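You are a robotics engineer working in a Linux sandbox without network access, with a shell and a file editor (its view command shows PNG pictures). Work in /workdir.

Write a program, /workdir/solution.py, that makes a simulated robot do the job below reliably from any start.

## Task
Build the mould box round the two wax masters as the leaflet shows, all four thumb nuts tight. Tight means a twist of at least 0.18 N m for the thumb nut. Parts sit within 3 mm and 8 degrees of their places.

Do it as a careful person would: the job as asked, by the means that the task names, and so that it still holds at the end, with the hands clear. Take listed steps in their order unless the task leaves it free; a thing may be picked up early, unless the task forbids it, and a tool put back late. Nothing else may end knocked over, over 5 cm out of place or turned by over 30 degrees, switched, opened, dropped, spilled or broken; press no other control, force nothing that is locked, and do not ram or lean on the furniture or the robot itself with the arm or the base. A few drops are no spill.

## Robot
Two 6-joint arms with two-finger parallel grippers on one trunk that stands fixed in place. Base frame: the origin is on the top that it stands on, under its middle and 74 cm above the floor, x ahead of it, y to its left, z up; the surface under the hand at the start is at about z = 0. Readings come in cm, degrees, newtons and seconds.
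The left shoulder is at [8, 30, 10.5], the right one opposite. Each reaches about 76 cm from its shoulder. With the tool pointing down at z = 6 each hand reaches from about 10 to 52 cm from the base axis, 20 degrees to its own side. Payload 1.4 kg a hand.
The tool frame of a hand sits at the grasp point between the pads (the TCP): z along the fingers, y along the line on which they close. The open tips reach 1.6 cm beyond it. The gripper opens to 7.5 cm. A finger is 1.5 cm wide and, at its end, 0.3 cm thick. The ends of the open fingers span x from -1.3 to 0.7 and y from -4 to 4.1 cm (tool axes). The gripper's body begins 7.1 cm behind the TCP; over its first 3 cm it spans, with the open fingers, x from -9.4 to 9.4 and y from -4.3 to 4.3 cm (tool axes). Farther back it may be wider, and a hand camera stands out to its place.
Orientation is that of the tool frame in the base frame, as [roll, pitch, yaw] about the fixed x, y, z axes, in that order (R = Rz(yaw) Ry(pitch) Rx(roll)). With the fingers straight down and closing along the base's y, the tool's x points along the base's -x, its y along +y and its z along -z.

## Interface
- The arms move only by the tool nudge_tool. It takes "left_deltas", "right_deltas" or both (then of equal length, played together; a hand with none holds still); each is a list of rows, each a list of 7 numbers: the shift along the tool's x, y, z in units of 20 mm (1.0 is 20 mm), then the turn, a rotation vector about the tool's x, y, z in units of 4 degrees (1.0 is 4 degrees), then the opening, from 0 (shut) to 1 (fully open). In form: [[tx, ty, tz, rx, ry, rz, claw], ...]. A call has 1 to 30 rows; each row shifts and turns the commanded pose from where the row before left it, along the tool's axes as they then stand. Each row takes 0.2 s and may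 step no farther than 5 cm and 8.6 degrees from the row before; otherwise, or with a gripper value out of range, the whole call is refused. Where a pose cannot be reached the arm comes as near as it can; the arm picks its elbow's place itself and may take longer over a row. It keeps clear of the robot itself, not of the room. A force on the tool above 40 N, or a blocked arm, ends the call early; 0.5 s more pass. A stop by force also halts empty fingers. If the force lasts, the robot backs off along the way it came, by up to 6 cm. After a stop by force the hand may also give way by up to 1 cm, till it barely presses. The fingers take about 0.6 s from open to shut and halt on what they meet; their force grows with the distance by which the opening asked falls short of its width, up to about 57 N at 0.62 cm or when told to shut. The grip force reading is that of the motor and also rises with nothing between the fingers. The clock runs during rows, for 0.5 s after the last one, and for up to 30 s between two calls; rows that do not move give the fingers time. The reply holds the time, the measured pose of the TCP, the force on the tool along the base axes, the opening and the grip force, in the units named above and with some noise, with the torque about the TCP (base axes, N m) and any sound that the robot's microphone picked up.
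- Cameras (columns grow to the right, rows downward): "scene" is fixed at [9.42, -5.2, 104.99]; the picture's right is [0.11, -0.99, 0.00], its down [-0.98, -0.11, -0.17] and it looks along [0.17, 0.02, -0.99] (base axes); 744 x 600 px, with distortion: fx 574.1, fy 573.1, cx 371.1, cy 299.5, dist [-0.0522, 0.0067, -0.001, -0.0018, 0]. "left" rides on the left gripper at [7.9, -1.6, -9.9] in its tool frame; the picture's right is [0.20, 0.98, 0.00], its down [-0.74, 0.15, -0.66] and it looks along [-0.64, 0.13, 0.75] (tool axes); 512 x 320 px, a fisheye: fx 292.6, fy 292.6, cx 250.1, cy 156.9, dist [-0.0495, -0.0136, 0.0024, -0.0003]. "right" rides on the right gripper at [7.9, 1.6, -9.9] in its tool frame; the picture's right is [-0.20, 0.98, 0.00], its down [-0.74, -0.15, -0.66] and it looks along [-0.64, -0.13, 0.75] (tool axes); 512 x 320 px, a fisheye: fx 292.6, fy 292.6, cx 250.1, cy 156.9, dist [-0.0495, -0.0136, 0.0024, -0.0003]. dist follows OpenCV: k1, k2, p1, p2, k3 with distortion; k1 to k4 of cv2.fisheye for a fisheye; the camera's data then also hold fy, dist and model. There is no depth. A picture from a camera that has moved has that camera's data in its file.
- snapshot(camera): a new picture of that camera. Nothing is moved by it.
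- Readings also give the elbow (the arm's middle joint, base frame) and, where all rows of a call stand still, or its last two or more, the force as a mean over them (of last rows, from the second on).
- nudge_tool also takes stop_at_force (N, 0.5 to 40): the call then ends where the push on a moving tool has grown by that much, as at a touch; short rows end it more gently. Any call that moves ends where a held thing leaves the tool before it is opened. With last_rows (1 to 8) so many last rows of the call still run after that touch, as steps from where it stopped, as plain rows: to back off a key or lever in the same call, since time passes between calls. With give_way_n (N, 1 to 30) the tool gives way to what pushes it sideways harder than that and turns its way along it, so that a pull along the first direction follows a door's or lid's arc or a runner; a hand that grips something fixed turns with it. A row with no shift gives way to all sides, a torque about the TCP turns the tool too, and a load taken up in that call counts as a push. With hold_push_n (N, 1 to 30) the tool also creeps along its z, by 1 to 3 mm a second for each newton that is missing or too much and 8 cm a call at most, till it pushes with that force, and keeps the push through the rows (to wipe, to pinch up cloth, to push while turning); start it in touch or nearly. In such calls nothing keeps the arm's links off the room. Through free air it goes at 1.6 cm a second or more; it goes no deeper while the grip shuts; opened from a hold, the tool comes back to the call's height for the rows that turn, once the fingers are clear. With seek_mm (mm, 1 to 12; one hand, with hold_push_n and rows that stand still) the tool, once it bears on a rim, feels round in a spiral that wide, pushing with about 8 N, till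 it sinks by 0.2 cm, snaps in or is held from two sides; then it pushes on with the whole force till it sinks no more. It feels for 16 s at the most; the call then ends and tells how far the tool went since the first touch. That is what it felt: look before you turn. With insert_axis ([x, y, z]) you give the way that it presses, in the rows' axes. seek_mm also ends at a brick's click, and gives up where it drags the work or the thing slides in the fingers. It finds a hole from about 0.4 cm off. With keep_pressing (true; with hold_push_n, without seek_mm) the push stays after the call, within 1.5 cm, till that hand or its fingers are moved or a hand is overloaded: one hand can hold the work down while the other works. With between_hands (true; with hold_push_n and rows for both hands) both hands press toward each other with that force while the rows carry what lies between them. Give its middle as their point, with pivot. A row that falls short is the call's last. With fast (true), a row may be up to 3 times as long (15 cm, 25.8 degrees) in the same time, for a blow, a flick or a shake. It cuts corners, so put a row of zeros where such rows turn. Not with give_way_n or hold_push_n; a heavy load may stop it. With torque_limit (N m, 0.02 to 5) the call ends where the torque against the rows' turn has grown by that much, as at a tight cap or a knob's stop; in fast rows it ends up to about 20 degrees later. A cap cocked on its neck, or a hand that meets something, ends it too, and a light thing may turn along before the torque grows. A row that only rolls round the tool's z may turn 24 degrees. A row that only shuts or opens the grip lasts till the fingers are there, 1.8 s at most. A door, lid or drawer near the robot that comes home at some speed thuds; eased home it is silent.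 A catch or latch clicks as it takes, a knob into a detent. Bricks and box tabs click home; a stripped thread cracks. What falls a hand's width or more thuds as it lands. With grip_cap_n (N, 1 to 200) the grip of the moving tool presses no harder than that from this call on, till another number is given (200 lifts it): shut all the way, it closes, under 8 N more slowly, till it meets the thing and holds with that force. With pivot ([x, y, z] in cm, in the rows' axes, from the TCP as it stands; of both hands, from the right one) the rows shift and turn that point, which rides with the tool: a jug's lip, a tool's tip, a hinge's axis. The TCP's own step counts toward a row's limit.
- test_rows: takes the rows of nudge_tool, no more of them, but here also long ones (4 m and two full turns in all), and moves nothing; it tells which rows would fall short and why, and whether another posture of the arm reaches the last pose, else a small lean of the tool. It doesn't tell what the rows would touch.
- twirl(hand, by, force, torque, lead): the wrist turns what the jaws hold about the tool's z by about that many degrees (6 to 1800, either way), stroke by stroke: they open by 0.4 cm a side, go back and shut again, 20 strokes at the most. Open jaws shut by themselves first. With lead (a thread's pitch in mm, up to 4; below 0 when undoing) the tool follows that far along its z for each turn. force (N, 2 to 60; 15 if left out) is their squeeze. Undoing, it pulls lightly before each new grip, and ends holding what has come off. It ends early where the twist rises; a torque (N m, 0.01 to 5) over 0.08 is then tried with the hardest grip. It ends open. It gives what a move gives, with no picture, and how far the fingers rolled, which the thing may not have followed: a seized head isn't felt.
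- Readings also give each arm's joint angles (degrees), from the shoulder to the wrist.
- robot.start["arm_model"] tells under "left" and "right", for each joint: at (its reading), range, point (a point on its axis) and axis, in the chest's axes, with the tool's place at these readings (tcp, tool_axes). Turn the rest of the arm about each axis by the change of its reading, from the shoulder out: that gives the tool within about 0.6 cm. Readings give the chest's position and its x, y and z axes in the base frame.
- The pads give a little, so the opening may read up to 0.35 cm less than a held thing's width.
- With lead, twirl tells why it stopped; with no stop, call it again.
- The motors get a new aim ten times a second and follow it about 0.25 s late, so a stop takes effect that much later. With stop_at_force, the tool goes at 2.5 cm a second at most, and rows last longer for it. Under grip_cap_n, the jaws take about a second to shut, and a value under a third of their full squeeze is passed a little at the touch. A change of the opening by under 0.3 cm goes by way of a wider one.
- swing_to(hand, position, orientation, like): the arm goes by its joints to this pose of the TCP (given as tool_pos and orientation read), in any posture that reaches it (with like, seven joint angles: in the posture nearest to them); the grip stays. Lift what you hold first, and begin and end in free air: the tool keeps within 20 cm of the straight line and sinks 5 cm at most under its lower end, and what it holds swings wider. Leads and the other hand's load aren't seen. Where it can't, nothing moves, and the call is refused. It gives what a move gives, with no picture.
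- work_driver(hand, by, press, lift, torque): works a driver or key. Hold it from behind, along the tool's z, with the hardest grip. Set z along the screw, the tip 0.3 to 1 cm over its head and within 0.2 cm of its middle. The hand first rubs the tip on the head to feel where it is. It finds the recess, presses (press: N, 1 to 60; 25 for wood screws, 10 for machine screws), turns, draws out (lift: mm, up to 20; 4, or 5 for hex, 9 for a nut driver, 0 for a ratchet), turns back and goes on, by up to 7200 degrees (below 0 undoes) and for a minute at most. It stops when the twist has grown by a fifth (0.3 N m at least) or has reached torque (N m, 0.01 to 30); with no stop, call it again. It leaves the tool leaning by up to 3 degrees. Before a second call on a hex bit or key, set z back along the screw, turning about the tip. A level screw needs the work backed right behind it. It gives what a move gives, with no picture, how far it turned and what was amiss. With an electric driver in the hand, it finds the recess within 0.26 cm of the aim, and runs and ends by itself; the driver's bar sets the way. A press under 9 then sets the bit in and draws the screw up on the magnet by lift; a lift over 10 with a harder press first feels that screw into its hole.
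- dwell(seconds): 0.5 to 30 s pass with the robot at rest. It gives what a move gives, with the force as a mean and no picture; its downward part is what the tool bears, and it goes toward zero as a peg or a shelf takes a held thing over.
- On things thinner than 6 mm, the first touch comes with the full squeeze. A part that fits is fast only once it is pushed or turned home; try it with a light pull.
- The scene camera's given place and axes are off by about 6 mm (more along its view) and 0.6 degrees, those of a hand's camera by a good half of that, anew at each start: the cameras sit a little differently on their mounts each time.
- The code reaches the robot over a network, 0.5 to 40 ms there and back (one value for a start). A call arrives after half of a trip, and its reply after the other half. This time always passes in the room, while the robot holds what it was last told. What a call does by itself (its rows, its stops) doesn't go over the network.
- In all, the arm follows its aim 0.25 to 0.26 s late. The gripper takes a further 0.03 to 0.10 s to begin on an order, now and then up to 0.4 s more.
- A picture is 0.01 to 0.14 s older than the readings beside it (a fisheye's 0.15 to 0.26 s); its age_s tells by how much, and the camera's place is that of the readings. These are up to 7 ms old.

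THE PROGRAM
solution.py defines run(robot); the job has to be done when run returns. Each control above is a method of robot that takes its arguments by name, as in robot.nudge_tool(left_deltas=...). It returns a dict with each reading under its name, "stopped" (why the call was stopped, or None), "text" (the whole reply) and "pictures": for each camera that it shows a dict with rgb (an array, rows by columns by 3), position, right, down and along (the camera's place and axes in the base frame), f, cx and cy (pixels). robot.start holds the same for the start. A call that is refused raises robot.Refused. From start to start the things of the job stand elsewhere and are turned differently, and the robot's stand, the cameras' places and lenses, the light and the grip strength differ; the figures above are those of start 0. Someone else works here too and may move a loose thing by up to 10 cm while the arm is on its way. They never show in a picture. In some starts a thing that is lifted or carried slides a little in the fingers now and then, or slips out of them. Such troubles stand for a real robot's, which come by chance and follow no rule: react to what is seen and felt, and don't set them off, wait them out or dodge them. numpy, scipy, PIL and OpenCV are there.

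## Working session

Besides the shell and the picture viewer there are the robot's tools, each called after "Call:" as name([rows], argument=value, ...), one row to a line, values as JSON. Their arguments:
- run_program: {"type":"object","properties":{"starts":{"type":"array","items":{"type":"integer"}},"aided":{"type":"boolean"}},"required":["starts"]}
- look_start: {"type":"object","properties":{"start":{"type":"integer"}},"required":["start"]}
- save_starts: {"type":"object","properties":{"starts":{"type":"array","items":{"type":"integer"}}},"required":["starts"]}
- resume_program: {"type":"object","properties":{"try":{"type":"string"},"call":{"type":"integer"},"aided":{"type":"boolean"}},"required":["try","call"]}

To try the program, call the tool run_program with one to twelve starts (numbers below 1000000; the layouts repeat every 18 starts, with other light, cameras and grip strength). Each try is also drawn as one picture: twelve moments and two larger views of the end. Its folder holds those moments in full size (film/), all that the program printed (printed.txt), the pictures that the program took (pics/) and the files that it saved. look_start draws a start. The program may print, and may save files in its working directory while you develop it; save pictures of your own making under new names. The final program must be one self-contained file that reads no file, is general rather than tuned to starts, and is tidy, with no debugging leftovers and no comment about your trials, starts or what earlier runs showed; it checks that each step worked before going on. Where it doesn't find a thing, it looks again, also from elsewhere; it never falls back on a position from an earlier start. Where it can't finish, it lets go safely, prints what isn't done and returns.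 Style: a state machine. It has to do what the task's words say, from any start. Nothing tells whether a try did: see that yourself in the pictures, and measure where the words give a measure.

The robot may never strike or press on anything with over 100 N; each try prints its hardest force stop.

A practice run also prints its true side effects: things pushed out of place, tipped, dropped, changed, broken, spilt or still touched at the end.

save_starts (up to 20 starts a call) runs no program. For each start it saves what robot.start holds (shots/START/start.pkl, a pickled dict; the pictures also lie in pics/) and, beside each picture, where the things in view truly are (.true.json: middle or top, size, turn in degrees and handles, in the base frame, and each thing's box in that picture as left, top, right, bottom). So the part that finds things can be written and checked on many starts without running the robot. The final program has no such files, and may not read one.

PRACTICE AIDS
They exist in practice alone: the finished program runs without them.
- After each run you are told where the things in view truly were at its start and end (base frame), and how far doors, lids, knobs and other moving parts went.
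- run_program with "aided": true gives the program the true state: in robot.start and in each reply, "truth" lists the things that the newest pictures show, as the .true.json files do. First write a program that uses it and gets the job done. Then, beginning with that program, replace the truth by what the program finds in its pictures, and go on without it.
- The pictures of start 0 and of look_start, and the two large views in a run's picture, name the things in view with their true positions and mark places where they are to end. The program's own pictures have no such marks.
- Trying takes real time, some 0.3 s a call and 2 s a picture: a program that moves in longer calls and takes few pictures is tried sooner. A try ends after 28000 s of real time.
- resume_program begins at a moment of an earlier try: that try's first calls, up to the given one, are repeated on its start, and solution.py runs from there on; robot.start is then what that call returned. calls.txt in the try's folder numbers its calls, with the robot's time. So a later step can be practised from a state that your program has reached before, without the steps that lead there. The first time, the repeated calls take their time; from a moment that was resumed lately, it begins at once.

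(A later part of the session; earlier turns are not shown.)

```bash
cd /workdir/dev; sed -n 280,462p src/p8*
```

```text
        if thing not in self.things or not self.locate(arm, view, thing, 20):
            self.lose(thing, thing.place)
            raise Trouble("the %s is not where it was" % thing.kind.name)
        if not near(planned, task.tool, 2.5, 15) or taking_strain(arm, thing.kind, task.tool, self.obstacles(arm, thing)) == np.inf:
            raise Trouble("the %s lies otherwise than planned" % thing.kind.name)
        return self.grip

    def grip(self):
        task, arm = self.task, self.arm
        thing, kind = task.thing, task.thing.kind
        if not near(arm.T, backed(arm, task.tool, 6), 0.5, 4):
            self.expect(arm.slide(backed(arm, task.tool, 5)))
        self.expect(arm.slide(within_reach(arm, task.tool)))
        arm.settle(within_reach(arm, task.tool), within=0.1, tries=2)
        if not self.locate(arm, self.view(self.shoot(arm)), thing, 10) and not kind.stands:
            raise Trouble("the %s is not between the fingers" % kind.name)
        arm.settle(within_reach(arm, task.tool), within=0.1, tries=2)
        off = inv(arm.T) @ task.tool
        arm.send([arm.command] * 5, gap=0, grip_cap_n=kind.squeeze)
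        note("gap", arm.gap, "off", off[:3, 3])  # dev
        if abs(arm.gap - kind.width) > 0.4:
            arm.set_gap(kind.width + kind.room)
            raise Trouble("the fingers missed the %s" % kind.name)
        turn = inv(task.frame) @ thing.T
        task.gripped = pose(ry(np.arctan2(off[0, 2], off[2, 2])), off[:3, 3] * [1, 0, 1]) @ inv(task.hold) @ turn
        task.goal = task.goal @ turn
        self.things.remove(thing)
        self.held = Thing(kind, task.gripped)
        return self.part_hands if self.giving else self.lift

    def lift(self):
        arm = self.arm
        above = within_reach(arm, moved(arm.T, 2 * Z))
        self.expect(arm.trace(straight(arm.T, above, 1) + straight(above, backed(arm, above, 4.5))))
        self.check_hold(self.shoot(arm))
        return self.carry

    def holding(self):
        return abs(self.arm.gap - self.held.kind.width) < (0.25 if self.held.kind in WALLS else 0.6)

    def pinches(self, T):
        """Whether the held thing, if it lay at T, would still be between the fingertips."""
        return min(box.at(T).distance(apply(self.arm.T, 1.3 * Z)[None])[0] for box in self.held.kind.boxes) < 0.3

    def check_hold(self, shot):
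        """Measures how the thing lies in the fingers, also if it has slid."""
        task, arm, held = self.task, self.arm, self.held
        if not self.holding():
            raise Trouble("the %s has left the fingers" % held.kind.name)
        view, A = self.view(shot), carry_over(held.T)

        def fit(guess, doubt, search, start):
            return fit_edges(view, held.kind.held_edges or held.kind.edges, guess, A @ doubt @ A.T, search, (6, 4, 3, 2, 2), view.hiders, start)

        firm = spread([0.15, 0.05, 0.08 if held.kind in WALLS else 0.15], [0.7, 0.7, 4 if held.kind is ROSE else 0.7])
        stayed = fit(arm.T @ task.gripped, firm, 0, arm.T @ held.T)
        pad, turns = pose(None, 0.8 * Z), (0, 9, -9, 18, -18) if stayed.agreement < 0.7 else (0,)
        guesses = [moved(arm.T @ pad @ pose(ry(rad(turn))) @ inv(pad) @ task.gripped, -depth * Z)
                   for turn in turns for depth in np.arange(-0.5, 3.1, 0.5)]
        fits = [fit(guess, firm + spread([0.2, 0, 0.25], [0, 3, 0]), search, None) for guess in guesses if self.pinches(guess) for search in (0, 15)]
        slid = max((fit for fit in fits if self.pinches(fit.T)), key=lambda fit: fit.agreement, default=stayed)
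        for f in (stayed, slid):  # dev
            d = step_between(np.eye(4), inv(arm.T) @ f.T @ inv(task.gripped))  # dev
            note("  in hand %.2f share %.2f" % (f.agreement, f.share), (inv(arm.T) @ f.T - task.gripped)[:3, 3], deg(d[3:]), "gap", arm.gap)  # dev
        if slid.agreement > max(0.45, stayed.agreement + 0.12):
            held.T = task.gripped = inv(arm.T) @ slid.T
            note("SLID")  # dev
        elif stayed.agreement > 0.35:
            held.T = inv(arm.T) @ stayed.T

    def tool_for(self, shift=(0, 0, 0)):
        """The tool's pose at which the held thing is at its goal, shifted."""
        return moved(self.calibration.plate @ self.task.goal, shift) @ inv(self.held.T)

    def height(self):
        """Of the held thing above its goal."""
        note("   at", (inv(self.calibration.plate) @ self.arm.T @ self.held.T - self.task.goal)[:3, 3], "lean %.1f" % lean(self.arm.T @ self.held.T), self.arm.reply[self.arm.side + "_ft_force"], "gap", self.arm.gap)  # dev
        return (self.arm.T @ self.held.T)[2, 3] - self.task.goal[2, 3]

    def to_clear(self):
        """By how much the held thing has to rise to be clear of its seat."""
        lowest = min(box.at(self.arm.T).bounds[0][2] for box in self.held.boxes)
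        return max(1.0, self.task.goal[2, 3] + self.held.kind.rise - lowest)

    def take_aim(self):
        shot = self.shoot(self.arm)
        if not self.sight(self.arm, shot):
            self.sight(self.arm, shot, 12)
        self.check_hold(shot)

    def carry(self):
        task, kind, arm = self.task, self.held.kind, self.use(self.arm)
        if task.seat:
            self.travel(arm, self.tool_for(kind.rise * Z))
            self.take_aim()
            return self.tilt_in if kind in WALLS else self.slip_on
        if task.tipping and kind.stands in WALLS:
            self.travel(arm, self.tool_for())
            return self.offer
        self.travel(arm, within_reach(arm, self.tool_for(6 * Z)))
        return self.set_down

    def as_put(self):
        """The held thing as it stands at its goal."""
        kind, T, goal = self.held.kind, self.arm.T @ self.held.T, self.task.goal
        if self.task.tipping:
            T, goal = (min((turn @ inv(kind.tips[0]) for turn in turns_of(kind, at)), key=lean) for at in (T, goal))
            kind = kind.onto
        floor = T[2, 3] if kind in WALLS and self.task.tipping else 0.0 if self.task.tipping else goal[2, 3]
        return Thing(kind, upright(*T[:2, 3], floor, heading(T)), floor=floor)

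    # ---- passing a wall from hand to hand ----

    def offer(self):
        """Holds a wall that had fallen upright, for the other hand to take."""
        self.check_hold(self.shoot(self.arm))
        self.arm.settle(self.tool_for(), self.held.place)
        wall = self.as_put()
        takes = self.takes(wall, [self.other(self.arm)], self.arm.T)
        tasks = [self.join(wall, takes, self.puts(wall.kind, turns_of(wall.kind, self.pose_of(seat))), seat) for seat in self.due]
        if not any(tasks):
            raise Trouble("the other hand cannot take the %s" % wall.kind.name)
        self.things.append(wall)
        self.giving, self.held, self.task = self.task, None, min(filter(None, tasks), key=lambda task: task.cost)
        note("offer", wall.place, "lean %.1f" % lean(self.arm.T @ self.giving.gripped @ inv(self.giving.thing.kind.tips[0])), "cost %.1f tilt %d" % (self.task.cost, 180 - lean(self.task.hold)))  # dev
        return self.approach

    def part_hands(self):
        giver = self.giving.arm
        giver.set_gap(FULL_GAP - 1.5)
        self.expect(giver.slide(giver.T @ pose(None, -4 * Z)))
        return self.lift

    def take_back(self):
        """Leaves the wall to the hand that offers it, after the other has failed to take it."""
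        wall, self.task = self.task.thing, self.giving
        self.arm = self.use(self.giving.arm)
        self.things = [thing for thing in self.things if thing is not wall]
        self.held = Thing(self.task.thing.kind, self.task.gripped)

    # ---- putting ----

    def set_down(self):
        """Puts the thing on the table."""
        arm = self.arm
        self.check_hold(self.shoot(arm))
        self.expect(arm.slide(self.tool_for(0.6 * Z)))
        arm.settle(self.tool_for(0.6 * Z), self.held.place, within=0.15, tries=2)
        arm.lead(self.tool_for(0.6 * Z), [self.tool_for(z * Z) for z in (0.2, -0.2, -0.6)])
        self.height()  # dev
        self.things.append(self.as_put())
        self.let_go(6)
        return self.choose

    def let_go(self, rise):
        arm = self.arm
        arm.set_gap(self.held.kind.width + 0.9)
        self.held = None
        self.expect(arm.slide(within_reach(arm, moved(arm.T, rise * Z))))

    def slip_on(self):
        """Lowers a part with a hole over its pin or studs, aiming anew each time that it is held up."""
        arm, kind, seat = self.arm, self.held.kind, self.task.seat
        entry = kind.entry - seat.proud
        for aim in AIMS:
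            def at(z):
                return self.tool_for(z * Z + rz(heading(arm_pose)) @ np.r_[aim, 0])

            arm_pose = arm.T
            self.expect(arm.slide(at(entry + 0.6)))
            self.take_aim()
            arm.settle(at(entry + 0.5), self.held.place)
            self.height()  # dev
            arm.steer(at(entry + 0.5), [at(entry + z) for z in (0.2, -0.1, -0.4)], self.held.place)
            self.height()  # dev
            self.expect(arm.lead(at(entry - 0.4), [at(entry - 0.9)]))
            if kind is NUT:
                if self.height() < 0.35 and self.start_thread(at(entry - 0.9)):
                    return self.release
            elif self.height() < entry - 0.3 and self.push_home(at, entry - 0.9):
                return self.release
            self.shoot(arm)  # dev
            note("RETRY")  # dev
```

```bash
cd /workdir/dev; cat src/p7* src/p5*
```

```text
# ======================================================================================
# The cell: the arms, and all that is known of what stands round them
# ======================================================================================

ROBOT = [drum(9, 0, 100)] + [box for y in (30, -30) for box in (block(9, 20, 0, 0.6, 6, y), drum(8, 0, 12, 6, y))]
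LOW_AIR = block(200, 200, 0, 4.6)


def side_wall(y):
    return block(300, 20, 0, 100, 0, y + 10)


def viewpoint(target, yaw, tilt, distance):
    """The tool's pose at which its camera sees a target ahead of the fingers."""
    R = tool_pose((0, 0, 0), yaw, tilt)[:3, :3]
    return pose(R, target - R @ (np.array([7.9, 0, -9.9]) + distance * np.array([-0.44, 0, 0.9])))


class Trouble(Exception):
    """A step did not work."""


class Cell:
    def __init__(self, robot):
        self.robot, self.calibration = robot, Calibration()
        self.arms = {side: Arm(robot, side, self.calibration) for side in SIDES}
        self.steps = leaflet_steps()
        self.room = [block(200, 200, 0, 8.5), block(20, 200, 0, 45, 61), side_wall(42)]    # till it has been seen
        self.plate_known = False
        self.things, self.dropped = [], set()
        self.arm, self.held = self.arms["left"], None       # the arm at work, and what it holds, in its tool's frame
        self.giving = None                                  # the other arm's task, while that offers a wall
        self.shots, self.wanted = [], None

    @property
    def seats(self):
        return [seat for step in self.steps for seat in step]

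    def pose_of(self, seat):
        return self.calibration.plate @ moved(seat.T, seat.proud * Z)

    def other(self, arm):
        return next(other for other in self.arms.values() if other is not arm)

    def fixtures(self):
        """The boxes of the robot's stand, of the plate and of what is built on it."""
        built = [box for seat in self.seats if seat.filled for box in Thing(seat.kind, self.pose_of(seat)).boxes]
        return ROBOT + built + [box.at(self.calibration.plate) for box in PLATE_BOXES if self.plate_known]

    def obstacles(self, arm, but=None, offering=None):
        """What an arm has to keep clear of. The other is parked, unless its hand offers a wall, now or at the pose offering."""
        other = self.other(arm)
        offering = other.T if self.giving else offering
        boxes = [box for thing in self.things if thing is not but for box in thing.boxes] + [block(11.6, 22.6, 0, 8, *arm_base(other.side)[:2])]
        if offering is None:
            boxes += arm_boxes(other.side, joints_for(other.side, self.parking(other.side))[0], 1.6)
        else:
            boxes += arm_boxes(other.side, other.joints(offering)[0], 1.6)[:3] + hand_boxes(offering, 4.4)
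            boxes += [box.at(offering) for box in self.held.boxes] if self.held and other is self.arm else []
        return self.room + self.fixtures() + boxes

    # ---- moving ----

    @staticmethod
    def parking(side):
        return tool_pose((24, 33 * SIDES[side], 18), 0, 12)

    def is_parked(self, arm):
        return near(arm.T, self.parking(arm.side), 2, 10)

    def park(self, arm):
        if not self.is_parked(arm):
            self.travel(arm, self.parking(arm.side))

    def use(self, arm):
        self.park(self.other(arm))
        self.giving = None
        return arm

    def travel(self, arm, T):
        """Goes to T through free air, if need be by way of the parking pose."""
        points = [hand_points(arm.side, round(arm.gap, 1))] + [box.points() for box in (self.held.boxes if self.held and arm is self.arm else [])]
        way = way_between(arm, T, np.vstack(points), self.obstacles(arm) + [LOW_AIR])
        if way is not None:
            return self.expect(arm.follow(way))
        if self.is_parked(arm) or near(T, self.parking(arm.side), 2, 10) or arm.joints(T)[1] < 0:
            raise Trouble("there is no free way")
        self.park(arm)
        return self.travel(arm, T)

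    @staticmethod
    def expect(stopped):
        if stopped:
            raise Trouble(stopped)

    # ---- seeing ----

    def shoot(self, arm):
        shot, other = arm.shoot(), self.other(arm)
        shot.hiders = arm_boxes(arm.side, arm.q)[:2] + (hand_boxes(other.T, other.gap) if self.giving else arm_boxes(other.side, other.q))
        return shot

    def view(self, shot, clear=False):
        """A shot as a view. What stands in the way is left out, unless clear is asked for."""
        view = self.arms[shot.side].view(shot)
        view.hiders += ROBOT if clear else self.fixtures() + [box for thing in self.things if thing.kind is LEAFLET for box in thing.boxes]
        return view

    def viewpoints(self, arm, target):
        """Free poses from which the camera of the open hand sees a target, each with its joint angles."""
        boxes, found = self.obstacles(arm), []
        for yaw, tilt, distance in product(range(-150, 151, 20), (0, 12, 24, 36), (21, 26)):
            T = viewpoint(target, yaw, tilt, distance)
            q, margin = arm.joints(T)
            if margin > 5 and arm_room(arm.side, q, T, hand_points(arm.side, FULL_GAP), boxes) > 1.3:
                found.append((T, q))
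        return found

    def looks_at(self, arm, target, count):
        """Shots of a target, one after another, from near poses at different sides of it."""
        views = self.viewpoints(arm, target)
        while views and count:
            T = min(views, key=lambda view: np.abs(view[1] - arm.q).max())[0]
            views, count = [view for view in views if not near(view[0], T, 100, 45)], count - 1
            self.travel(arm, T)
            arm.set_gap(FULL_GAP)
            yield self.shoot(arm)

    def want(self, weights):
        """Begins a new look round, with a weight for each spot of the table."""
        self.shots, self.wanted = [], weights / weights.sum()

    def look_out(self, last):
        """Takes a shot from where the wanted spots show best, by the last arm if it will do. None if little is left to see."""
        options = []
        for arm in self.arms.values():
            poses, postures, shown = lookouts(arm)
            gains = shown @ self.wanted
            merits = gains / (1 + 0.25 * np.abs(postures - arm.q).max(axis=1)) * (1 if arm is last else 0.4)
            options += [(merits[k], arm, poses[k].astype(float), postures[k], shown[k]) for k in np.flatnonzero(gains > 0.008)]
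        for _, arm, T, q, shown in sorted(options, key=lambda option: -option[0]):
            if arm_room(arm.side, q, T, hand_points(arm.side, FULL_GAP), self.obstacles(arm)) > 2:
                self.wanted = self.wanted * (1 - shown)
                if self.use(arm).gap < FULL_GAP - 0.3:
                    arm.set_gap(FULL_GAP)
                self.travel(arm, T)
                self.shots.append(self.shoot(arm))
                return self.shots[-1]
        return None

    def notice(self, view):
        """Brings the list of small things up to date with a view."""
        self.things = [thing for thing in self.things if not is_gone(view, thing)]
        floors = [PLATE_BOXES[0].at(self.calibration.plate)] + [thing.boxes[0] for thing in self.things if thing.kind is WALL_REST]
        for seen in small_things(view, self.dropped, floors) + stray_walls(view, self.dropped, floors):
            known = min((thing for thing in self.things if thing.kind.part is seen.kind.part),
                        key=lambda thing: norm(thing.middle - seen.middle), default=None)
            if known is None or norm(known.middle - seen.middle) > 2.5:
                self.things.append(seen)
            elif seen.trust > 0.8 * known.trust and seen.kind is known.kind:
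                known.T, known.trust, known.floor = seen.T, seen.trust, seen.floor
            elif seen.trust > 0.8 * known.trust:
                self.things[self.things.index(known)] = seen
        daisies = [thing.middle for thing in self.things if thing.kind.part is DAISY]     # a part of one may pass for a nut
        self.things = [thing for thing in self.things if thing.kind.part is not NUT or all(norm(thing.middle - at) > 2.6 for at in daisies)]

    def find_large(self):
        """Looks in the shots for the frame and the walls, as far as they are missing."""
        for finder, kinds in ((find_frame, {FRAME}), (find_walls, set(WALLS))):
            if kinds & set(self.missing()):
                found = finder([self.view(shot) for shot in self.shots])
                if any(thing.kind in kinds for thing in found):
                    renewed = {thing.kind for thing in found}
                    self.things = found + [thing for thing in self.things
                                           if thing.kind not in renewed or thing.kind in WALLS and thing.floor != SLOT_FLOOR]

    def missing(self):
        """The kinds of which fewer are known than seats are left."""
        return list(Counter(seat.kind for seat in self.seats if not seat.filled) - Counter(thing.kind.part for thing in self.things))

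    def assembly_edges(self, eye):
        """The edges of the plate, and of what is fixed to it well enough to steer by."""
        def bare(kind):
            return [tuple(seat.T[:2, 3]) for seat in self.seats if seat.kind is kind and not seat.filled]

        edges = [plate_edges(eye)] + [model(eye, studs) for model, studs in ((stud_edges, bare(NUT)), (shank_edges, bare(POST))) if studs]
        edges += [turned(post_edges(apply(inv(seat.T), eye)), seat.T) for seat in self.seats if seat.kind is POST and seat.filled]
        return np.vstack(edges)

    def sight(self, arm, shot, search=0):
        """Corrects the calibration by what a new shot shows of the plate."""
        view, calibration = arm.view(shot), self.calibration
        for box in self.held.boxes if self.held else []:
            view.cover(box.points(20), arm.T)
        hiders = [box for thing in self.things for box in thing.boxes] + self.fixtures()
        fit = fit_edges(view, self.assembly_edges, calibration.plate, 4 * calibration.plate_doubt(arm.side, arm.q, arm.play),
                        search, (10, 7, 5, 3, 2, 2) if search else (5, 3, 2, 2), hiders)
        before = inv(calibration.plate) @ arm.T  # dev
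        if fit.agreement > 0.55:
            calibration.learn(arm.side, arm.q, arm.play, fit)
        note("sight %.2f share %.2f" % (fit.agreement, fit.share), (inv(calibration.plate) @ arm.T - before)[:3, 3])  # dev
        return fit.agreement > 0.55

    def locate(self, arm, view, thing, search):
        """Finds the exact pose of a thing close to the hand. A wall may lean in its slot; its top is what counts."""
        kind, level = thing.kind, 0.07 + self.calibration.level_doubt(arm.side, arm.q, arm.play, thing.T)
        top, leans = (pose(None, 3.6 * Z), rad([0, 9, -9])) if kind in WALLS else (np.eye(4), [0])
        if thing.floor is None:
            guess, doubt = thing.T, spread([0.5, 0.5, level + 0.2], 3)
        else:
            guess, A = upright(*thing.place[:2], thing.floor, heading(thing.T)), carry_over(inv(top))
            doubt = A @ spread([0.5, 0.5, level], [2 if kind in WALLS else 0.3, 0.3, 10 if kind.part is ROSE or kind.stands else 3]) @ A.T
        fit = max((fit_edges(view, kind.edges, guess @ tip, doubt, reach, (5, 3, 2, 2), view.hiders, thing.T @ tip)
                   for tip in (top @ pose(rx(by)) @ inv(top) for by in leans) for reach in (0, search // 2, search)),
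                  key=lambda fit: fit.agreement - 0.06 * norm((fit.T @ top - guess @ top)[:2, 3]))
        note("locate %.2f share %.2f level %.2f z %.2f lean %.1f" % (fit.agreement, fit.share, level, fit.T[2, 3], lean(fit.T)), fit.T[:3, 3] - thing.place)  # dev
        if fit.agreement > 0.45:
            thing.T = fit.T if thing.floor is None else upright(*(fit.T @ top)[:3, 3], heading(fit.T)) @ inv(top)
            thing.trust = sighting(view, kind, fit, None).trust
        return fit.agreement > 0.45


# ======================================================================================
# The kinds of things, how they are gripped, and where they belong
# ======================================================================================

@dataclass(eq=False)
class Kind:
    name: str
    boxes: list
    edges: object = None
    folds: int = 2                  # in so many turns about its z it is the same
    holds: list = ()                # poses of the tool in its frame, each with a cost
    width: float = 0.0              # between the pads
    room: float = 2.0               # by which the fingers stand wider on the way in
    squeeze: float = 30.0
    entry: float = 0.0              # above its seat, where it meets what guides it
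    caught: float = 0.3             # above its seat, from where it can only slide into it
    rise: float = 7.5               # above its seat, where it clears all that is there
    held_edges: object = None
    shortfall: float = 0.0          # of the fit of its edges, beside that of a stance that looks much the same
    stands: object = None           # for a part that has fallen over: its kind when it stands,
    onto: object = None             # its kind after the next tip toward its feet,
    tips: list = ()                 # and its poses, in that kind's frame, from which it settles so

    @property
    def part(self):
        return self.stands or self


@dataclass(eq=False)
class Thing:
    kind: Kind
    T: np.ndarray
    trust: float = 0.0
    floor: float = 0.0              # the height of what it stands on, or None if that is not known

    @property
    def boxes(self):
        return [box.at(self.T) for box in self.kind.boxes]

    @property
    def place(self):
        return self.T[:3, 3]

    @property
    def middle(self):
        return np.mean([box.T[:3, 3] for box in self.boxes], axis=0)


@dataclass(eq=False)
class Seat:
    kind: Kind
    T: np.ndarray                   # in the plate's frame
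    filled: bool = False
    proud: float = 0.0              # by which a nut still stands above it
    loose: bool = False             # a nut that is not known to be tight

    @property
    def done(self):
        return self.filled and not self.loose


def holds_at(places, best):
    tilts = (-45, -38, -30, -20, -10, 0, 10, 20, 30, 38, 45, 52)
    return [(tool_pose(p, 0, tilt), cost + abs(tilt - best) / 25) for p, cost in places for tilt in tilts]


def wall_kind(name, length):
    return Kind(name, [block(length, 0.4, 0, 4.4)], wall_edges(length, False), 2, holds_at([((3.3 - length / 2, 0, 4.1), 0)], 15),
                width=0.4, room=1.6, squeeze=55, entry=4.5, caught=2.8, rise=5.4, held_edges=wall_edges(length, True))


ROSE = Kind("rose", [drum(3.7, 0, 2.6)], rose_edges, 24, holds_at([((0, 0, 2.2), 0)], 10), width=3.6, entry=0.65)
DAISY = Kind("daisy", [drum(3.8, 0, 2.2)], daisy_edges, 24, holds_at([((0, 0, 2.1), 0)], 10), width=3.7, entry=0.65)
POST = Kind("post", [block(2.2, 2.2, 0, 4.5)], post_edges, 4, holds_at([((0, 0, 3.6), 0), ((0, 0, 2.6), 0.4)], 10),
            width=2.2, squeeze=50, entry=6.53, caught=2.8, rise=9.0)
LONG_WALL, SHORT_WALL = WALLS = wall_kind("long wall", 10.5), wall_kind("short wall", 6.5)
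FRAME = Kind("frame", FRAME_BARS, frame_edges, 2,
             holds_at([((x, y, z), abs(x) / 3 + z - 1.15) for x in (0, -1.7, 1.7) for y in (4.2, -4.2) for z in (1.15, 1.75)], 15),
             width=2.0, room=1.8, squeeze=50, entry=2.03, caught=1.1, rise=4.0)
NUT = Kind("nut", [drum(2.5, 0, 1.6)], nut_edges, 24, holds_at([((0, 0, 1.9), 0)], 0), width=2.5, squeeze=45, entry=1.23, rise=3.7)
WALL_REST = Kind("wall rest", [block(13, 16.5, 0, 0.8)] + [block(6, 1.4, 0, 1.8, 0, y) for y in (-6.3, -2.1, 2.1, 6.3)])
FRAME_REST = Kind("frame rest", [block(1.2, 13.4, 0, 1.2, x) for x in (3.5, -3.5)] + [block(7, 2, 0, 1.2)])
LEAFLET = Kind("leaflet", [Box(pose(ry(rad(22)), (-2.4, 0, 0)) @ pose(None, (4, 0, 15)), np.array([4, 21.3, 16]))])
THREAD_START, THREAD_PITCH, SLOT_FLOOR = 0.8, 0.13, 0.8


def seen_at(model, T):
    """The model of a thing that lies at T."""
    return lambda eye: turned(model(apply(inv(T), eye)), T)


def tip_holds(point, yaws, tilts, lowest):
    """Holds with the ends of the pads at a point, but with no corner of the fingers below lowest."""
    holds = []
    for yaw, tilt in product(yaws, tilts):
        T = tool_pose(point, yaw, tilt) @ pose(None, (0.2, 0, -0.9))
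        holds.append((moved(T, max(0, lowest - apply(T, [(0.5, 0, 1.6), (-0.8, 0, 1.45)])[:, 2].min()) * Z), abs(tilt + 10) / 40))
    return holds


def fallen_kinds(part, edges, bodies, waist, stances):
    """A kind for each stance (its tilt and folds) of a part that has fallen over. It is gripped at the height waist."""
    def resting(tilt):
        T = pose(ry(rad(tilt))) @ pose(None, -waist * Z)
        return moved(T, -apply(T, np.vstack(bodies))[:, 2].min() * Z)

    kinds = {0: part}
    for tilt, folds in stances:
        T, onto = resting(tilt), 90 if tilt > 90 else 0
        holds = tip_holds(apply(T, waist * Z), (0, 180), (-40, -32, -24, -10, 0, 10, 24, 36, 44, 52), 0.1)
        kinds[tilt] = Kind("fallen " + part.name, [box.at(T) for box in part.boxes], seen_at(edges, T), folds, holds, part.width, 1.6, part.squeeze,
                           rise=4.0, shortfall=0.1 * (tilt == 180), stands=part, onto=kinds[onto], tips=[resting(onto + short) @ inv(T) for short in (0, 7, 14)])
    return list(kinds.values())[1:]


def flat_kind(wall):
    """A wall that lies on its face. It is gripped across its height, near an end, with the hand leaning away from the other end."""
    box, T = wall.boxes[0], pose(rx(np.pi / 2), (0, 2.2, 0.2))
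    holds = [(hold, cost) for end in (1, -1) for hold, cost in tip_holds((end * (box.half[0] - 0.9), 0, -1), (0, 180), range(-30, 31, 15), -0.2)
             if end * hold[0, 2] < 0.01]
    return Kind("fallen " + wall.name, [box.at(T)], silhouette([box.at(T).points(20)], (0, 0.3, -0.7)), 2, holds, 4.4, 1.4, 30,
                rise=2.0, stands=wall, onto=wall, tips=[inv(T)])


FALLEN = {ROSE: fallen_kinds(ROSE, silhouette(ROSE_BODIES, (0, 0.5, -0.3)), ROSE_BODIES, 1.8, [(75, 1)]),
          DAISY: fallen_kinds(DAISY, silhouette(DAISY_BODIES, COOLER), DAISY_BODIES, 1.38, [(66, 1)]),
          POST: fallen_kinds(POST, fallen_post_edges, [POST.boxes[0].points(20)], 2.25, [(90, 2)]),
          NUT: fallen_kinds(NUT, fallen_nut_edges, NUT_BODIES, 1.07, [(38, 1), (90, 1), (180, 24)]),
          **{wall: [flat_kind(wall)] for wall in WALLS}}


def leaflet_steps():
    """The seats, step by step. Within a step the order is free."""
    return [[Seat(kind, upright(*pin, PLATE_TOP)) for kind, pin in zip((ROSE, DAISY), PINS)],
            [Seat(POST, upright(*stud, PLATE_TOP)) for stud in STUDS],
            [Seat(LONG_WALL, upright(x, 0, PLATE_TOP, np.pi / 2)) for x in (4, -4)]
            + [Seat(SHORT_WALL, upright(0, y, PLATE_TOP)) for y in (6, -6)],
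            [Seat(FRAME, upright(0, 0, 6.1, np.pi / 2))],
            [Seat(NUT, upright(*stud, 6.9), proud=THREAD_START, loose=True) for stud in STUDS]]


# ======================================================================================
# Planning
# ======================================================================================

@cache
def hand_points(side, gap):
    """Points on the surface of the gripper and of its camera, in the tool's frame."""
    points = []
    for z in (1.62, 1.2, 0.6, 0, -0.6, -1.2, -1.9, -2.6, -3.3, -4, -4.7):
        back, thick = finger_section(z)
        points += [(x, sign * (gap / 2 + y), z) for x in np.linspace(back, 0.5, int((0.5 - back) / 0.8) + 2)
                   for sign in (-1, 1) for y in (0, thick)]
    points += [(x, y, -5.5) for x in np.linspace(-9.4, 0.6, 10) for y in np.linspace(-4.6, 4.6, 9)]
    points += [(x, y, z) for x in (-9.4, -4.4, 0.6) for y in (-4.6, 0, 4.6) for z in (-8, -11, -15, -20)]
    camera = Box(pose(None, (8.6, -1.6 * SIDES[side], -10.6)), np.full(3, 1.6)).points(1.6)
    return np.vstack([points, camera, [(x, -0.2 * x * SIDES[side], -10.5) for x in (2, 3.5, 5, 6.5)]])


def clearance(points, boxes):
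    """The least distance of points from boxes and from the table, up to 3 cm."""
    low, high = points.min(axis=0) - 3, points.max(axis=0) + 3
    least = min(3.0, points[:, 2].min() + 0.5)
    for box in boxes:
        if (box.bounds[1] > low).all() and (box.bounds[0] < high).all():
            least = min(least, box.distance(points).min())
    return least


def arm_room(side, q, T, points, boxes):
    """The clearance of points of the tool at T, of the wrist and of the elbow."""
    joints = [frame[:3, 3] + 6 * way for frame in links(side, q)[2:4] for way in (X, Y, -X, -Y)]
    return min(clearance(apply(T, points), boxes), clearance(np.array(joints), boxes))


def within_reach(arm, T):
    """The pose T, leaning outward as little as it takes where the wrist cannot bend so far."""
    for _ in range(3):
        q = arm.joints(T, 1)[0]
        excess = q[3] - JOINT_HIGH[3] + rad(4.5)
        if excess < rad(0.3):
            break
        T = pose(turn_by(-1.2 * excess * rz(q[0])[:, 1]) @ T[:3, :3], T[:3, 3])
    return T


def backed(arm, T, rise):
    """A pose drawn back along the fingers till it is so much higher."""
    return within_reach(arm, T @ pose(None, (0, 0, rise / min(T[2, 2], -0.6))))


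def strain(arm, poses, gap, boxes):
    """A cost for how near the poses come to the joints' limits and to the boxes; infinite if too near."""
    postures = [arm.joints(T, 1) for T in poses]
    margin = min(15.0, *(margin for _, margin in postures))
    if margin < 3:
        return np.inf
    room = min(arm_room(arm.side, q, T, hand_points(arm.side, gap), boxes) for T, (q, _) in zip(poses, postures))
    return np.inf if room < 0.15 else 6 / margin + 0.5 / min(room, 1.5) + 0.2 * abs(postures[0][0][5])


def taking_strain(arm, kind, T, boxes):
    if joints_for(arm.side, T)[1] < -12:
        return np.inf
    poses = [within_reach(arm, T), backed(arm, T, 6), backed(arm, T, 3), backed(arm, moved(T, 2 * Z), 4.5)]
    leaning = deg(norm(step_between(T, poses[0])[3:]))
    return np.inf if leaning > 11 else leaning / 3 + strain(arm, poses, kind.width + kind.room, boxes)


def putting_strain(arm, kind, T, boxes):
    poses = [T, moved(T, kind.rise * Z)]
    return np.inf if any(joints_for(arm.side, T)[1] < -8 for T in poses) else strain(arm, poses, kind.width + 0.9, boxes)


def offering_strain(arm, T, boxes):
    if joints_for(arm.side, T)[1] < -4:
        return np.inf
    return strain(arm, [T, T @ pose(None, -4 * Z)], FULL_GAP, boxes)


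def apart(poses, distance):
    """Those of the poses that lie so far from all earlier ones."""
    kept = []
    for T in poses:
        if all(norm(T[:3, 3] - other[:3, 3]) > distance for other in kept):
            kept.append(T)
    return kept


def turns_of(kind, T):
    """The poses in which a thing at T is the same."""
    return [T @ pose(rz(2 * np.pi * k / kind.folds)) for k in range(kind.folds)]


def spin_range(arm, place, hold, boxes):
    """The widest sweep, clockwise, of a hand that holds a nut there: its first and last turn of the nut's frame."""
    yaws = rad(np.arange(200, -201, -10)) + np.arctan2(*(place - arm_base(arm.side))[1::-1])
    free = [putting_strain(arm, NUT, upright(*place, yaw) @ hold, boxes) < 3 for yaw in yaws]
    ends = np.flatnonzero(np.diff(np.r_[False, free, False])).reshape(-1, 2)
    first, after = max(ends, key=lambda run: run[1] - run[0], default=(0, 1))
    return yaws[first], yaws[after - 1]


def ways_to(q0, q1):
    """Ways between two postures, first the straight one, then higher, wider and nearer arcs."""
    share = np.linspace(0, 1, 49)[:, None]
    yield q0 + (q1 - q0) * share
    level = q0 + (q1 - q0) * (1 - np.cos(np.pi * np.clip((share - 0.08) / 0.84, 0, 1))) / 2
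    height = np.sin(np.pi * np.minimum(np.minimum(share, 1 - share) / 0.5, 0.5))
    for shoulder, elbow in ((4, 0), (8, 0), (13, 0), (0, -12), (0, -25), (20, 8), (30, 20), (45, 35)):
        yield np.clip(level + height * rad([0, -shoulder, elbow, 0, 0, 0]), JOINT_LOW + 0.01, JOINT_HIGH - 0.01)


def paced(side, way, pace=4.0):
    """Joint angles along a way, one set a row."""
    tools = [links(side, q)[-1] for q in way]
    steps = np.array([step_between(A, B) for A, B in zip(tools, tools[1:])])
    rows = np.r_[0, np.cumsum(np.maximum(norm(steps[:, :3], axis=1) / pace, deg(norm(steps[:, 3:], axis=1)) / 7.5) + 1e-6)]
    speed = np.minimum(1, np.minimum(*[np.arange(1, int(rows[-1]) + 5)[::k] for k in (1, -1)]) / 3.5)
    at = np.cumsum(speed) / speed.sum() * rows[-1]
    return np.array([np.interp(at, rows, joint) for joint in way.T]).T


def way_between(arm, T, points, boxes, wanted=1.3):
    """Joint angles on which the points of the tool's frame reach the pose T clear of the boxes, or None."""
    goal, margin = arm.joints(T)
    if margin < 0:
        return None

    def room(tool, q):
        return min(arm_room(arm.side, q, tool, points, boxes), body_room(arm.side, q, tool) + wanted)

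    ends = [(room(tool, q), tool[:3, 3]) for tool, q in ((arm.T, arm.q), (T, goal))]
    best, least_lack = None, np.inf
    for way in ways_to(arm.q, goal):
        lack = 0.0
        for q in way:
            tool = arm.calibration.tool(arm.side, q, arm.play)
            need = min(wanted, *(free - 0.1 + 0.2 * norm(tool[:3, 3] - place) for free, place in ends))
            free = room(tool, q)
            lack = max(lack, need - free if free > min(need - 0.15, 0.4) else np.inf)
            if lack >= least_lack:
                break
        else:
            best, least_lack = way, lack
            if lack == 0:
                break
    return None if best is None else paced(arm.side, best)
```

```bash
cd /workdir/dev; cat src/p4*; grep -E "TROUBLE|DROP|RETRY|SLID|PLACED|task|offer" /workdir/runs/031_start14/trace.txt | cut -c1-170 | tail -n 32
```

```text
# ======================================================================================
# The arms: calibration against the plate, and motion in true poses
# ======================================================================================

MASSES = [(1, (0, 0, 13), 1.2), (2, (12, 0, 6), 0.9), (3, (4, 0, 0), 0.45), (4, (3, 0, 0), 0.4), (6, (-1, 0, -8), 0.75)]
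FRICTION = rad([0.10, 0.22, 0.14, 0.18, 0.17, 0.17])
FULL_GAP = 7.5


def gravity(frames):
    """The torques of the arm's weight on its joints, N m."""
    torque = np.zeros(6)
    for link, centre, mass in MASSES:
        centre = apply(frames[link], centre)
        for j in range(min(link + 1, 6)):
            axis, arm = frames[j][:3, JOINT_AXES[j]], centre - frames[j][:3, 3]
            torque[j] += 0.0981 * mass * (axis[1] * arm[0] - axis[0] * arm[1])
    return torque


class Calibration:
    """A Kalman filter for the plate's place and for how far each hand lies from its readings.

    An arm has six groups of six errors: its foot, its joints' zeros, their sag, their backlash,
    its tool, and a rest that holds only near the pose where it was seen."""

    REST = spread(0.04, 0.15)

    def __init__(self):
        means, variances = [], []
        for sign in SIDES.values():
            means += [np.r_[0, 0, 0, rad([0.3 * sign, -0.4, 0])], np.zeros(12),
                      rad([-0.1, -0.02, -0.02, -0.04, -0.04, -0.01]), np.zeros(12)]
            variances += [np.diag(spread(0.35, 0.4)), rad([1.0, 1.0, 1.0, 2.0, 2.2, 2.6]) ** 2,
                          rad([0.01, 0.1, 0.25, 0.6, 0.7, 0.3]) ** 2, np.full(6, rad(0.03) ** 2),
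                          np.diag(spread(0.2, 0.3)), np.diag(self.REST)]
        self.x = np.concatenate(means + [np.zeros(3)])
        self.P = np.diag(np.concatenate(variances + [np.zeros(3)]))

    @staticmethod
    def part(side):
        first = 36 * list(SIDES).index(side)
        return slice(first, first + 36)

    @property
    def plate(self):
        return upright(self.x[-3], self.x[-2], 0, self.x[-1])

    def guess_plate(self, T, shift, turn):
        self.x[-3:] = T[0, 3], T[1, 3], heading(T)
        self.P[-3:], self.P[:, -3:] = 0, 0
        self.doubt_plate(shift, turn)

    def doubt_plate(self, shift, turn):
        self.P[-3:, -3:] += np.diag([shift, shift, rad(turn)]) ** 2

    def forget(self, side, way):
        """Lets the rest fade after the hand has gone a way (cm)."""
        rest, keep = slice(self.part(side).stop - 6, self.part(side).stop), np.exp(-way / 15)
        self.x[rest] *= keep
        self.P[rest] *= keep
        self.P[:, rest] *= keep
        self.P[rest, rest] += (1 - keep ** 2) * self.REST

    def tool(self, side, q, play):
        foot, zero, sag, lash, tool, rest = self.x[self.part(side)].reshape(6, 6)
        base = pose(None, arm_base(side))
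        frames = links(side, q + zero + sag * gravity(links(side, q)) + lash * play)
        return base @ step_by(foot) @ inv(base) @ frames[-1] @ step_by(tool + rest)

    def tool_slopes(self, side, q, play):
        frames = links(side, q)
        J, H = jacobian(frames), np.zeros((6, len(self.x)))
        H[:, self.part(side)] = np.hstack([carry_over(moved(frames[-1], -arm_base(side))), J, J * gravity(frames),
                                           J * play, np.eye(6), np.eye(6)])
        return H

    def plate_seen(self, side, q, play):
        """The plate in the tool's frame, and its steps per error."""
        T = inv(self.tool(side, q, play)) @ self.plate
        H = -carry_over(T) @ self.tool_slopes(side, q, play)
        H[:2, -3:-1], H[5, -1] = self.plate[:2, :2].T, 1
        return T, H

    def plate_doubt(self, side, q, play):
        H = self.plate_seen(side, q, play)[1]
        return H @ self.P @ H.T

    def level_doubt(self, side, q, play, T):
        """By how many centimetres the hand may misjudge the height of the table at T."""
        A = carry_over(inv(self.plate) @ T)
        return np.sqrt(A[2] @ self.plate_doubt(side, q, play) @ A[2])

    def learn(self, side, q, play, fit):
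        """Takes in a fit of the plate, made with the tool where this calibration had it."""
        before, seen = self.x.copy(), inv(self.tool(side, q, play)) @ fit.T
        information = fit.information / 3
        for _ in range(3):
            T, H = self.plate_seen(side, q, play)
            pull = fit.pull / 3 + information @ (step_between(T, seen) + H @ (self.x - before))
            gain = self.P @ H.T @ np.linalg.inv(information @ H @ self.P @ H.T + np.eye(6))
            self.x = before + gain @ pull
        P = self.P - gain @ information @ H @ self.P
        self.P = (P + P.T) / 2


def eased(count):
    """Shares of a way for so many rows, slow at both ends."""
    return (1 - np.cos(np.pi * np.arange(1, count + 1) / count)) / 2


def straight(A, B, pace=2.0):
    """Poses from A to B along a line, at pace cm a row at most."""
    way = step_between(A, B)
    count = int(np.ceil(1.57 * max(norm(way[:3]) / pace, deg(norm(way[3:])) / 7, 0.1)))
    return [A @ step_by(share * way) for share in eased(count)]


def arm_boxes(side, q, margin=0.0):
    """Boxes round the upper arm, the forearm, the wrist and the gripper."""
    frames = links(side, q)
    sizes = ((1, (0, 0, 13), (4.5, 5, 17.5)), (2, (12, 0, 4), (16.5, 5, 6.5)), (3, (3, 0, 0), (7, 4.5, 5)), (6, (1.5, 0, -9.5), (12, 5, 11.5)))
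    return [Box(frames[link] @ pose(None, centre), np.add(half, margin)) for link, centre, half in sizes]


def finger_section(z):
    """How far back in x a finger reaches at z of the tool's frame, and how thick it is there."""
    return np.interp(z, (-4.6, -3.5, -2.2, 1.4, 1.62), (-9, -6, -4, -0.8, -0.3)), np.interp(z, (-4.6, -0.97, 1.62), (2.25, 0.73, 0.31))


def hand_boxes(T, gap):
    """Closer boxes round the fingers and the body of a gripper at T."""
    cuts, boxes = (1.9, 1.0, 0, -1, -2.2, -3.5, -5), [block(25, 11, -22, -5, 1.5)]
    for high, low in zip(cuts, cuts[1:]):
        back, thick = finger_section(low)
        boxes.append(block(1.1 - back, gap + 2 * thick + 0.6, low, high, 0.25 + back / 2))
    return [box.at(T) for box in boxes]


@dataclass
class Shot:
    side: str
    picture: dict
    q: np.ndarray
    play: np.ndarray
    gap: float
    hiders: list = ()


class Arm:
    def __init__(self, robot, side, calibration):
        self.robot, self.side, self.calibration = robot, side, calibration
        self.play, self.way, self.claw = np.zeros(6), np.zeros(6), 1.0
        self.q = joints_for(side, self.pose_in(robot.start))[0]
        self.take(robot.start)
        self.command = self.read
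        self.mount = inv(self.read) @ self.camera_in(robot.start["pictures"][side])

    def pose_in(self, reply):
        angles = reply[self.side + "_orientation"]
        return pose(Rotation.from_euler("xyz", angles, degrees=True).as_matrix(), reply[self.side + "_tool_pos"])

    @staticmethod
    def camera_in(picture):
        axes = np.array([picture["right"], picture["down"], picture["along"]]).T
        return pose(Rotation.from_matrix(axes).as_matrix(), picture["position"])

    def take(self, reply, passed=()):
        """Takes over a reply's readings; passed are the joint angles that led there."""
        self.reply, self.read, self.gap = reply, self.pose_in(reply), reply[self.side + "_finger_gap"]
        q, before = joints_for(self.side, self.read)[0], self.q
        self.calibration.forget(self.side, 30 * np.abs(q - before).max())
        for step in passed:
            before = np.where(np.abs(step - q) > rad(0.7), step, before)
        self.q, self.play = q, np.clip(self.play + (q - before) / rad(0.15), -1, 1)

    def adopt(self, reply):
        """Takes over the readings of a call that left the command wherever the hand got to."""
        self.take(reply)
        self.command, self.way = self.read, np.zeros(6)
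        return reply

    @property
    def T(self):
        return self.calibration.tool(self.side, self.q, self.play)

    def joints(self, T, rounds=3):
        """The readings at which the tool is truly at T, and the degrees left to the nearest limit."""
        read = T
        for _ in range(rounds):
            q = joints_for(self.side, read)[0]
            read = links(self.side, q)[-1] @ inv(self.calibration.tool(self.side, q, self.play)) @ T
        return joints_for(self.side, read)

    def send(self, commands, passed=(), gap=None, **options):
        """Plays commanded poses, after the fingers have gone to a new gap if one is given.

        Returns why the call was stopped or fell short, or None."""
        if gap is not None:
            self.claw, commands = float(np.clip(gap / FULL_GAP, 0, 1)), [self.command] + commands
        rows, stride = [], 3 if options.get("fast") else 1
        for command in commands:
            step = step_between(self.command, command)
            count = int(max(norm(step[:3]) / 4.5, deg(norm(step[3:])) / 8.2) / stride) + 1
            for left in range(count, 0, -1):
                step = step_between(self.command, command) / left
                rows.append([*(step[:3] / 2).tolist(), *(deg(step[3:]) / 4).tolist(), self.claw])
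                self.command = self.command @ step_by(step)
        for first in range(0, len(rows), 30):
            reply = self.robot.nudge_tool(**{self.side + "_deltas": rows[first:first + 30]}, **options)
            stopped = reply["stopped"] or ("out of reach" if "out of reach" in reply["text"] else None)
            if stopped:
                self.adopt(reply)
                return stopped
        self.take(reply, passed)
        return None

    def follow(self, path, free=True, **options):
        """Goes through joint angles, leading each joint by its friction. Returns why it was stopped, or None.

        In free air, the place where it comes to rest tells where the command truly lies."""
        commands, before = [], self.q
        for q in path:
            self.way, before = np.clip(self.way + (q - before) / rad(0.2), -1, 1), q
            commands.append(links(self.side, q + FRICTION * self.way)[-1])
        stopped = self.send(commands + commands[-1:] * 2, path, **options)
        if free and not stopped:
            implied = links(self.side, self.q + FRICTION * self.way)[-1]
            drift = step_between(self.command, implied)
            self.command = blend(self.command, implied, np.clip(max(norm(drift[:3]) / 0.6, deg(norm(drift[3:])) / 1.5), 0.3, 1))
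        return stopped

    def trace(self, poses, **options):
        """Goes through true poses."""
        return self.follow([self.joints(T)[0] for T in poses], **options)

    def slide(self, T, pace=2.0, **options):
        """Moves the tool along a line to the true pose T."""
        return self.trace(straight(self.T, T, pace), **options)

    def lead(self, start, poses, **options):
        """Moves the command as the true poses go on from start, wherever the tool is held back."""
        origin = self.command @ inv(links(self.side, self.joints(start)[0])[-1])
        return self.send([origin @ links(self.side, self.joints(T)[0])[-1] for T in list(poses) + [poses[-1]]], **options)

    def mend(self, T, point, gains):
        """The step of the command that takes away so much of the tool's miss of T, at a point of it."""
        turn = 0.8 * step_between(self.T, T)[3:]
        shift = self.T[:3, :3].T @ ((apply(T, point) - apply(self.T, point)) * gains)
        return step_by(np.r_[shift - np.cross(turn, point), turn])

    def settle(self, T, point=(0, 0, 0), within=0.05, tries=6):
        """Works against the joints' friction till a point of the tool lies as it does at T, above all sideways."""
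        for left in range(tries, -1, -1):
            shift, turn = apply(T, point) - apply(self.T, point), step_between(self.T, T)[3:]
            if norm(shift * [1, 1, 0.35]) < within and deg(norm(turn)) < 9 * within:
                return True
            if left and self.send([self.command @ self.mend(T, point, [1.0, 1.0, 0.7])] * 2):
                break
        return False

    def steer(self, start, poses, point, gains=(0.8, 0.8, 0.3)):
        """Goes through near poses one by one, and mends the miss of each on the way to the next."""
        for before, T in zip([start] + poses, poses):
            self.send([self.command @ self.mend(before, point, gains) @ inv(before) @ T] * 2)

    def set_gap(self, gap, **options):
        return self.send([self.command], gap=gap, **options)

    @property
    def twist(self):
        """The torque about the vertical, N m."""
        return self.reply[self.side + "_ft_torque"][2]

    @property
    def push(self):
        """The upward force on the tool, N."""
        return self.reply[self.side + "_ft_force"][2]

    def picture(self):
        return self.robot.snapshot(camera=self.side)["pictures"][self.side]

    def shoot(self):
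        return Shot(self.side, self.picture(), self.q, self.play, self.gap)

    def view(self, shot):
        """A shot as the calibration now has it, without the fingers."""
        T = self.calibration.tool(self.side, shot.q, shot.play)
        view = View(shot.picture, T @ self.mount, shot.hiders)
        for hull in finger_hulls(shot.gap):
            view.cover(hull, T)
        return view

    def find_mount(self):
        """Finds where the camera sits from the outline of the open fingers."""
        seen = inv(self.mount)
        A = carry_over(seen)
        fit = fit_edges(View(self.picture(), np.eye(4)), finger_edges(self.gap), seen, A @ spread(0.35, 0.3) @ A.T,
                        search=30, reaches=(10, 7, 5, 3, 2, 2))
        if fit.agreement > 0.85:
            self.mount = inv(fit.T)
        return fit.agreement > 0.85
144 task fallen long wall [38.14 13.5  -0.01] left cost 8.3 tilt 0 [ -9.23 -19.72  11.2 ] sweep 0 lean 90 RELAY
158 == offer 315
162 offer [ 22.96 -20.     8.92] lean 0.1 cost 3.6 tilt 19
179 DROP long wall [ 11. -11.   8.]
179 TROUBLE injected
185 task short wall [ 34.66 -20.26   0.76] right cost 2.2 tilt 19 [-0.  -6.   1.6] sweep 0 lean 0 seat
201 DROP short wall [ 20. -23.   8.]
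201 TROUBLE injected
207 task fallen short wall [ 21.19 -19.59  -0.01] right cost 7.0 tilt 30 [ 2.81 13.68 11.2 ] sweep 0 lean 90 RELAY
221 == offer 477
226 offer [34.96 12.99  8.93] lean 179.7 cost 2.9 tilt 19
239 TROUBLE there is no free way
247 DROP short wall [38. 16.  8.]
247 TROUBLE injected
253 task fallen short wall [36.62 11.52 -0.02] left cost 9.8 tilt 14 [ 14.82 -28.61  17.2 ] sweep 0 lean 90 RELAY
267 == offer 579
269 offer [ 47.01 -28.96  15.01] lean 0.4 cost 3.0 tilt 19
289 DROP short wall [ 47. -32.   8.]
289 TROUBLE injected
295 task fallen short wall [ 44.99 -32.82  -0.01] right cost 8.3 tilt 0 [ 5.76 22.69 11.2 ] sweep 0 lean 90 RELAY
309 == offer 676
314 offer [37.97 22.04  9.02] lean 180.0 cost 3.4 tilt 19
334 DROP short wall [38. 16.  8.]
334 TROUBLE injected
340 task fallen short wall [41.29 17.12 -0.02] left cost 8.8 tilt 0 [ 14.82 -28.61  17.2 ] sweep 0 lean 90 RELAY
353 == offer 775
360 offer [ 46.94 -29.07  15.16] lean 0.5 cost 3.6 tilt 19
379 DROP short wall [ 47. -32.   8.]
379 TROUBLE injected
385 task fallen short wall [ 49.99 -33.89  -0.01] right cost 7.3 tilt 30 [ 2.81 13.68 11.2 ] sweep 0 lean 90 RELAY
399 == offer 884
402 offer [35.01 12.98  9.07] lean 179.7 cost 3.3 tilt 19
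```

```bash
cd /workdir/dev; ls /workdir/runs/031_start4; grep -n -i "leant" -r /workdir/runs/031_start4/*.txt /workdir/runs/031_start14/*.txt | cut -c1-260 | head -20; awk '$1>=150 && $1<=168' /workdir/runs/031_start4/trace.txt | cut -c1-220; sed -n 1,181p src/p1* | grep -n -A22 "def body_room"
```

```text
calls.txt
ck
film
film.png
log.pkl
own
pics
printed.txt
solution.py
trace.txt
/workdir/runs/031_start4/trace.txt:87:161   >> the right forearm leant on something, up to 11 N
/workdir/runs/031_start4/trace.txt:89:162   >> the right forearm leant on something, up to 10 N
/workdir/runs/031_start4/trace.txt:93:164   >> the right forearm leant on something, up to 9 N
/workdir/runs/031_start4/trace.txt:111:189   >> the left forearm leant on something, up to 13 N
/workdir/runs/031_start4/trace.txt:115:191   >> the left forearm leant on something, up to 9 N
/workdir/runs/031_start4/trace.txt:116:192   >> the left forearm leant on something, up to 10 N
/workdir/runs/031_start4/trace.txt:117:193   >> the left forearm leant on something, up to 12 N
/workdir/runs/031_start4/trace.txt:118:194   >> the left forearm leant on something, up to 11 N
/workdir/runs/031_start4/trace.txt:119:195   >> the left forearm leant on something, up to 12 N
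/workdir/runs/031_start4/trace.txt:120:196   >> the left forearm leant on something, up to 12 N
/workdir/runs/031_start4/trace.txt:123:197   >> the left forearm leant on something, up to 12 N
/workdir/runs/031_start4/trace.txt:124:198   >> the left forearm leant on something, up to 13 N
/workdir/runs/031_start4/trace.txt:127:200   >> the left forearm leant on something, up to 13 N
/workdir/runs/031_start4/trace.txt:129:202   >> the left forearm leant on something, up to 12 N
/workdir/runs/031_start4/trace.txt:132:203   >> the left forearm leant on something, up to 13 N
/workdir/runs/031_start4/trace.txt:133:204   >> the left forearm leant on something, up to 12 N
/workdir/runs/031_start4/trace.txt:135:205   >> the left forearm leant on something, up to 5 N
/workdir/runs/031_start4/trace.txt:139:207   >> the left forearm leant on something, up to 5 N
/workdir/runs/031_start4/trace.txt:189:270   >> the right forearm leant on something, up to 7 N
/workdir/runs/031_start4/trace.txt:191:271   >> the right forearm leant on something, up to 9 N
152 offer [29.09 16.09  8.92] lean 178.8 cost 2.5 tilt 19
152 == approach 306
155 locate 0.99 share 0.67 level 0.20 z 8.90 lean 0.6 [-0.17 -0.02 -0.01]
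155 == grip 310
157 locate 0.97 share 0.66 level 0.19 z 8.92 lean 0.3 [-0.15  0.    0.02]
159 gap 0.31 off [-0.01 -0.05 -0.16]
159 == part_hands 315
161   >> the right forearm leant on something, up to 11 N
161 == lift 318
162   >> the right forearm leant on something, up to 10 N
163   in hand 0.94 share 0.32 [-0.33 -0.02 -0.01] [-0.17 -0.1   0.04] gap 0.31
163   in hand 0.97 share 0.33 [-0.53  0.04  0.47] [-0.33 -1.13  0.39] gap 0.31
163 == carry 320
164   >> the right forearm leant on something, up to 9 N
164 TRUTH in hand [27.55 16.62 15.34] [([27.8, 17.0, 17.2], 0, None)]
147:def body_room(side, q, T):
148-    """Centimetres left between a hand and the pedestal, shoulder and upper arm of its own arm."""
149-    if norm(T[:2, 3] - arm_base(side)[:2]) > 24:
150-        return 10.0
151-    points = apply(inv(pose(rz(q[0]), arm_base(side))) @ T, hand_points(side, 3.8))
152-    return min(rod_distance(points, Z, -10.5, -2, 4.7), rod_distance(points - 2 * X, Y, -5, 5, 4.6),
153-               rod_distance(points - 2 * X, ry(q[1])[:, 2], 0, UPPER_ARM, 2.15))
154-
155-
156-def joints_for(side, T):
157-    """The joint angles for a tool pose, and about how many degrees are left to the nearest limit."""
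158-    flange = T @ inv(FLANGE_TO_TOOL)
159-    wrist = flange[:3, 3] - arm_base(side)
160-    azimuth = np.arctan2(wrist[1], wrist[0])
161-    R = rz(-azimuth) @ flange[:3, :3]
162-    swing, pitch = np.arcsin(np.clip(R[1, 0], -1, 1)), np.arctan2(-R[2, 0], R[0, 0])
163-    rest = (ry(pitch) @ rz(swing)).T @ R
164-    out = np.hypot(wrist[0], wrist[1]) - 2 - 7.4 * np.cos(pitch)
165-    up = wrist[2] + 7.4 * np.sin(pitch)
166-    span = np.hypot(out, up)
167-    bend = np.arccos(np.clip((UPPER_ARM ** 2 + span ** 2 - FOREARM ** 2) / (2 * UPPER_ARM * span), -1, 1))
168-    shoulder = np.arctan2(out, up) - bend
169-    fore = FOREARM_RISE - np.arctan2(up - UPPER_ARM * np.cos(shoulder), out - UPPER_ARM * np.sin(shoulder))
```

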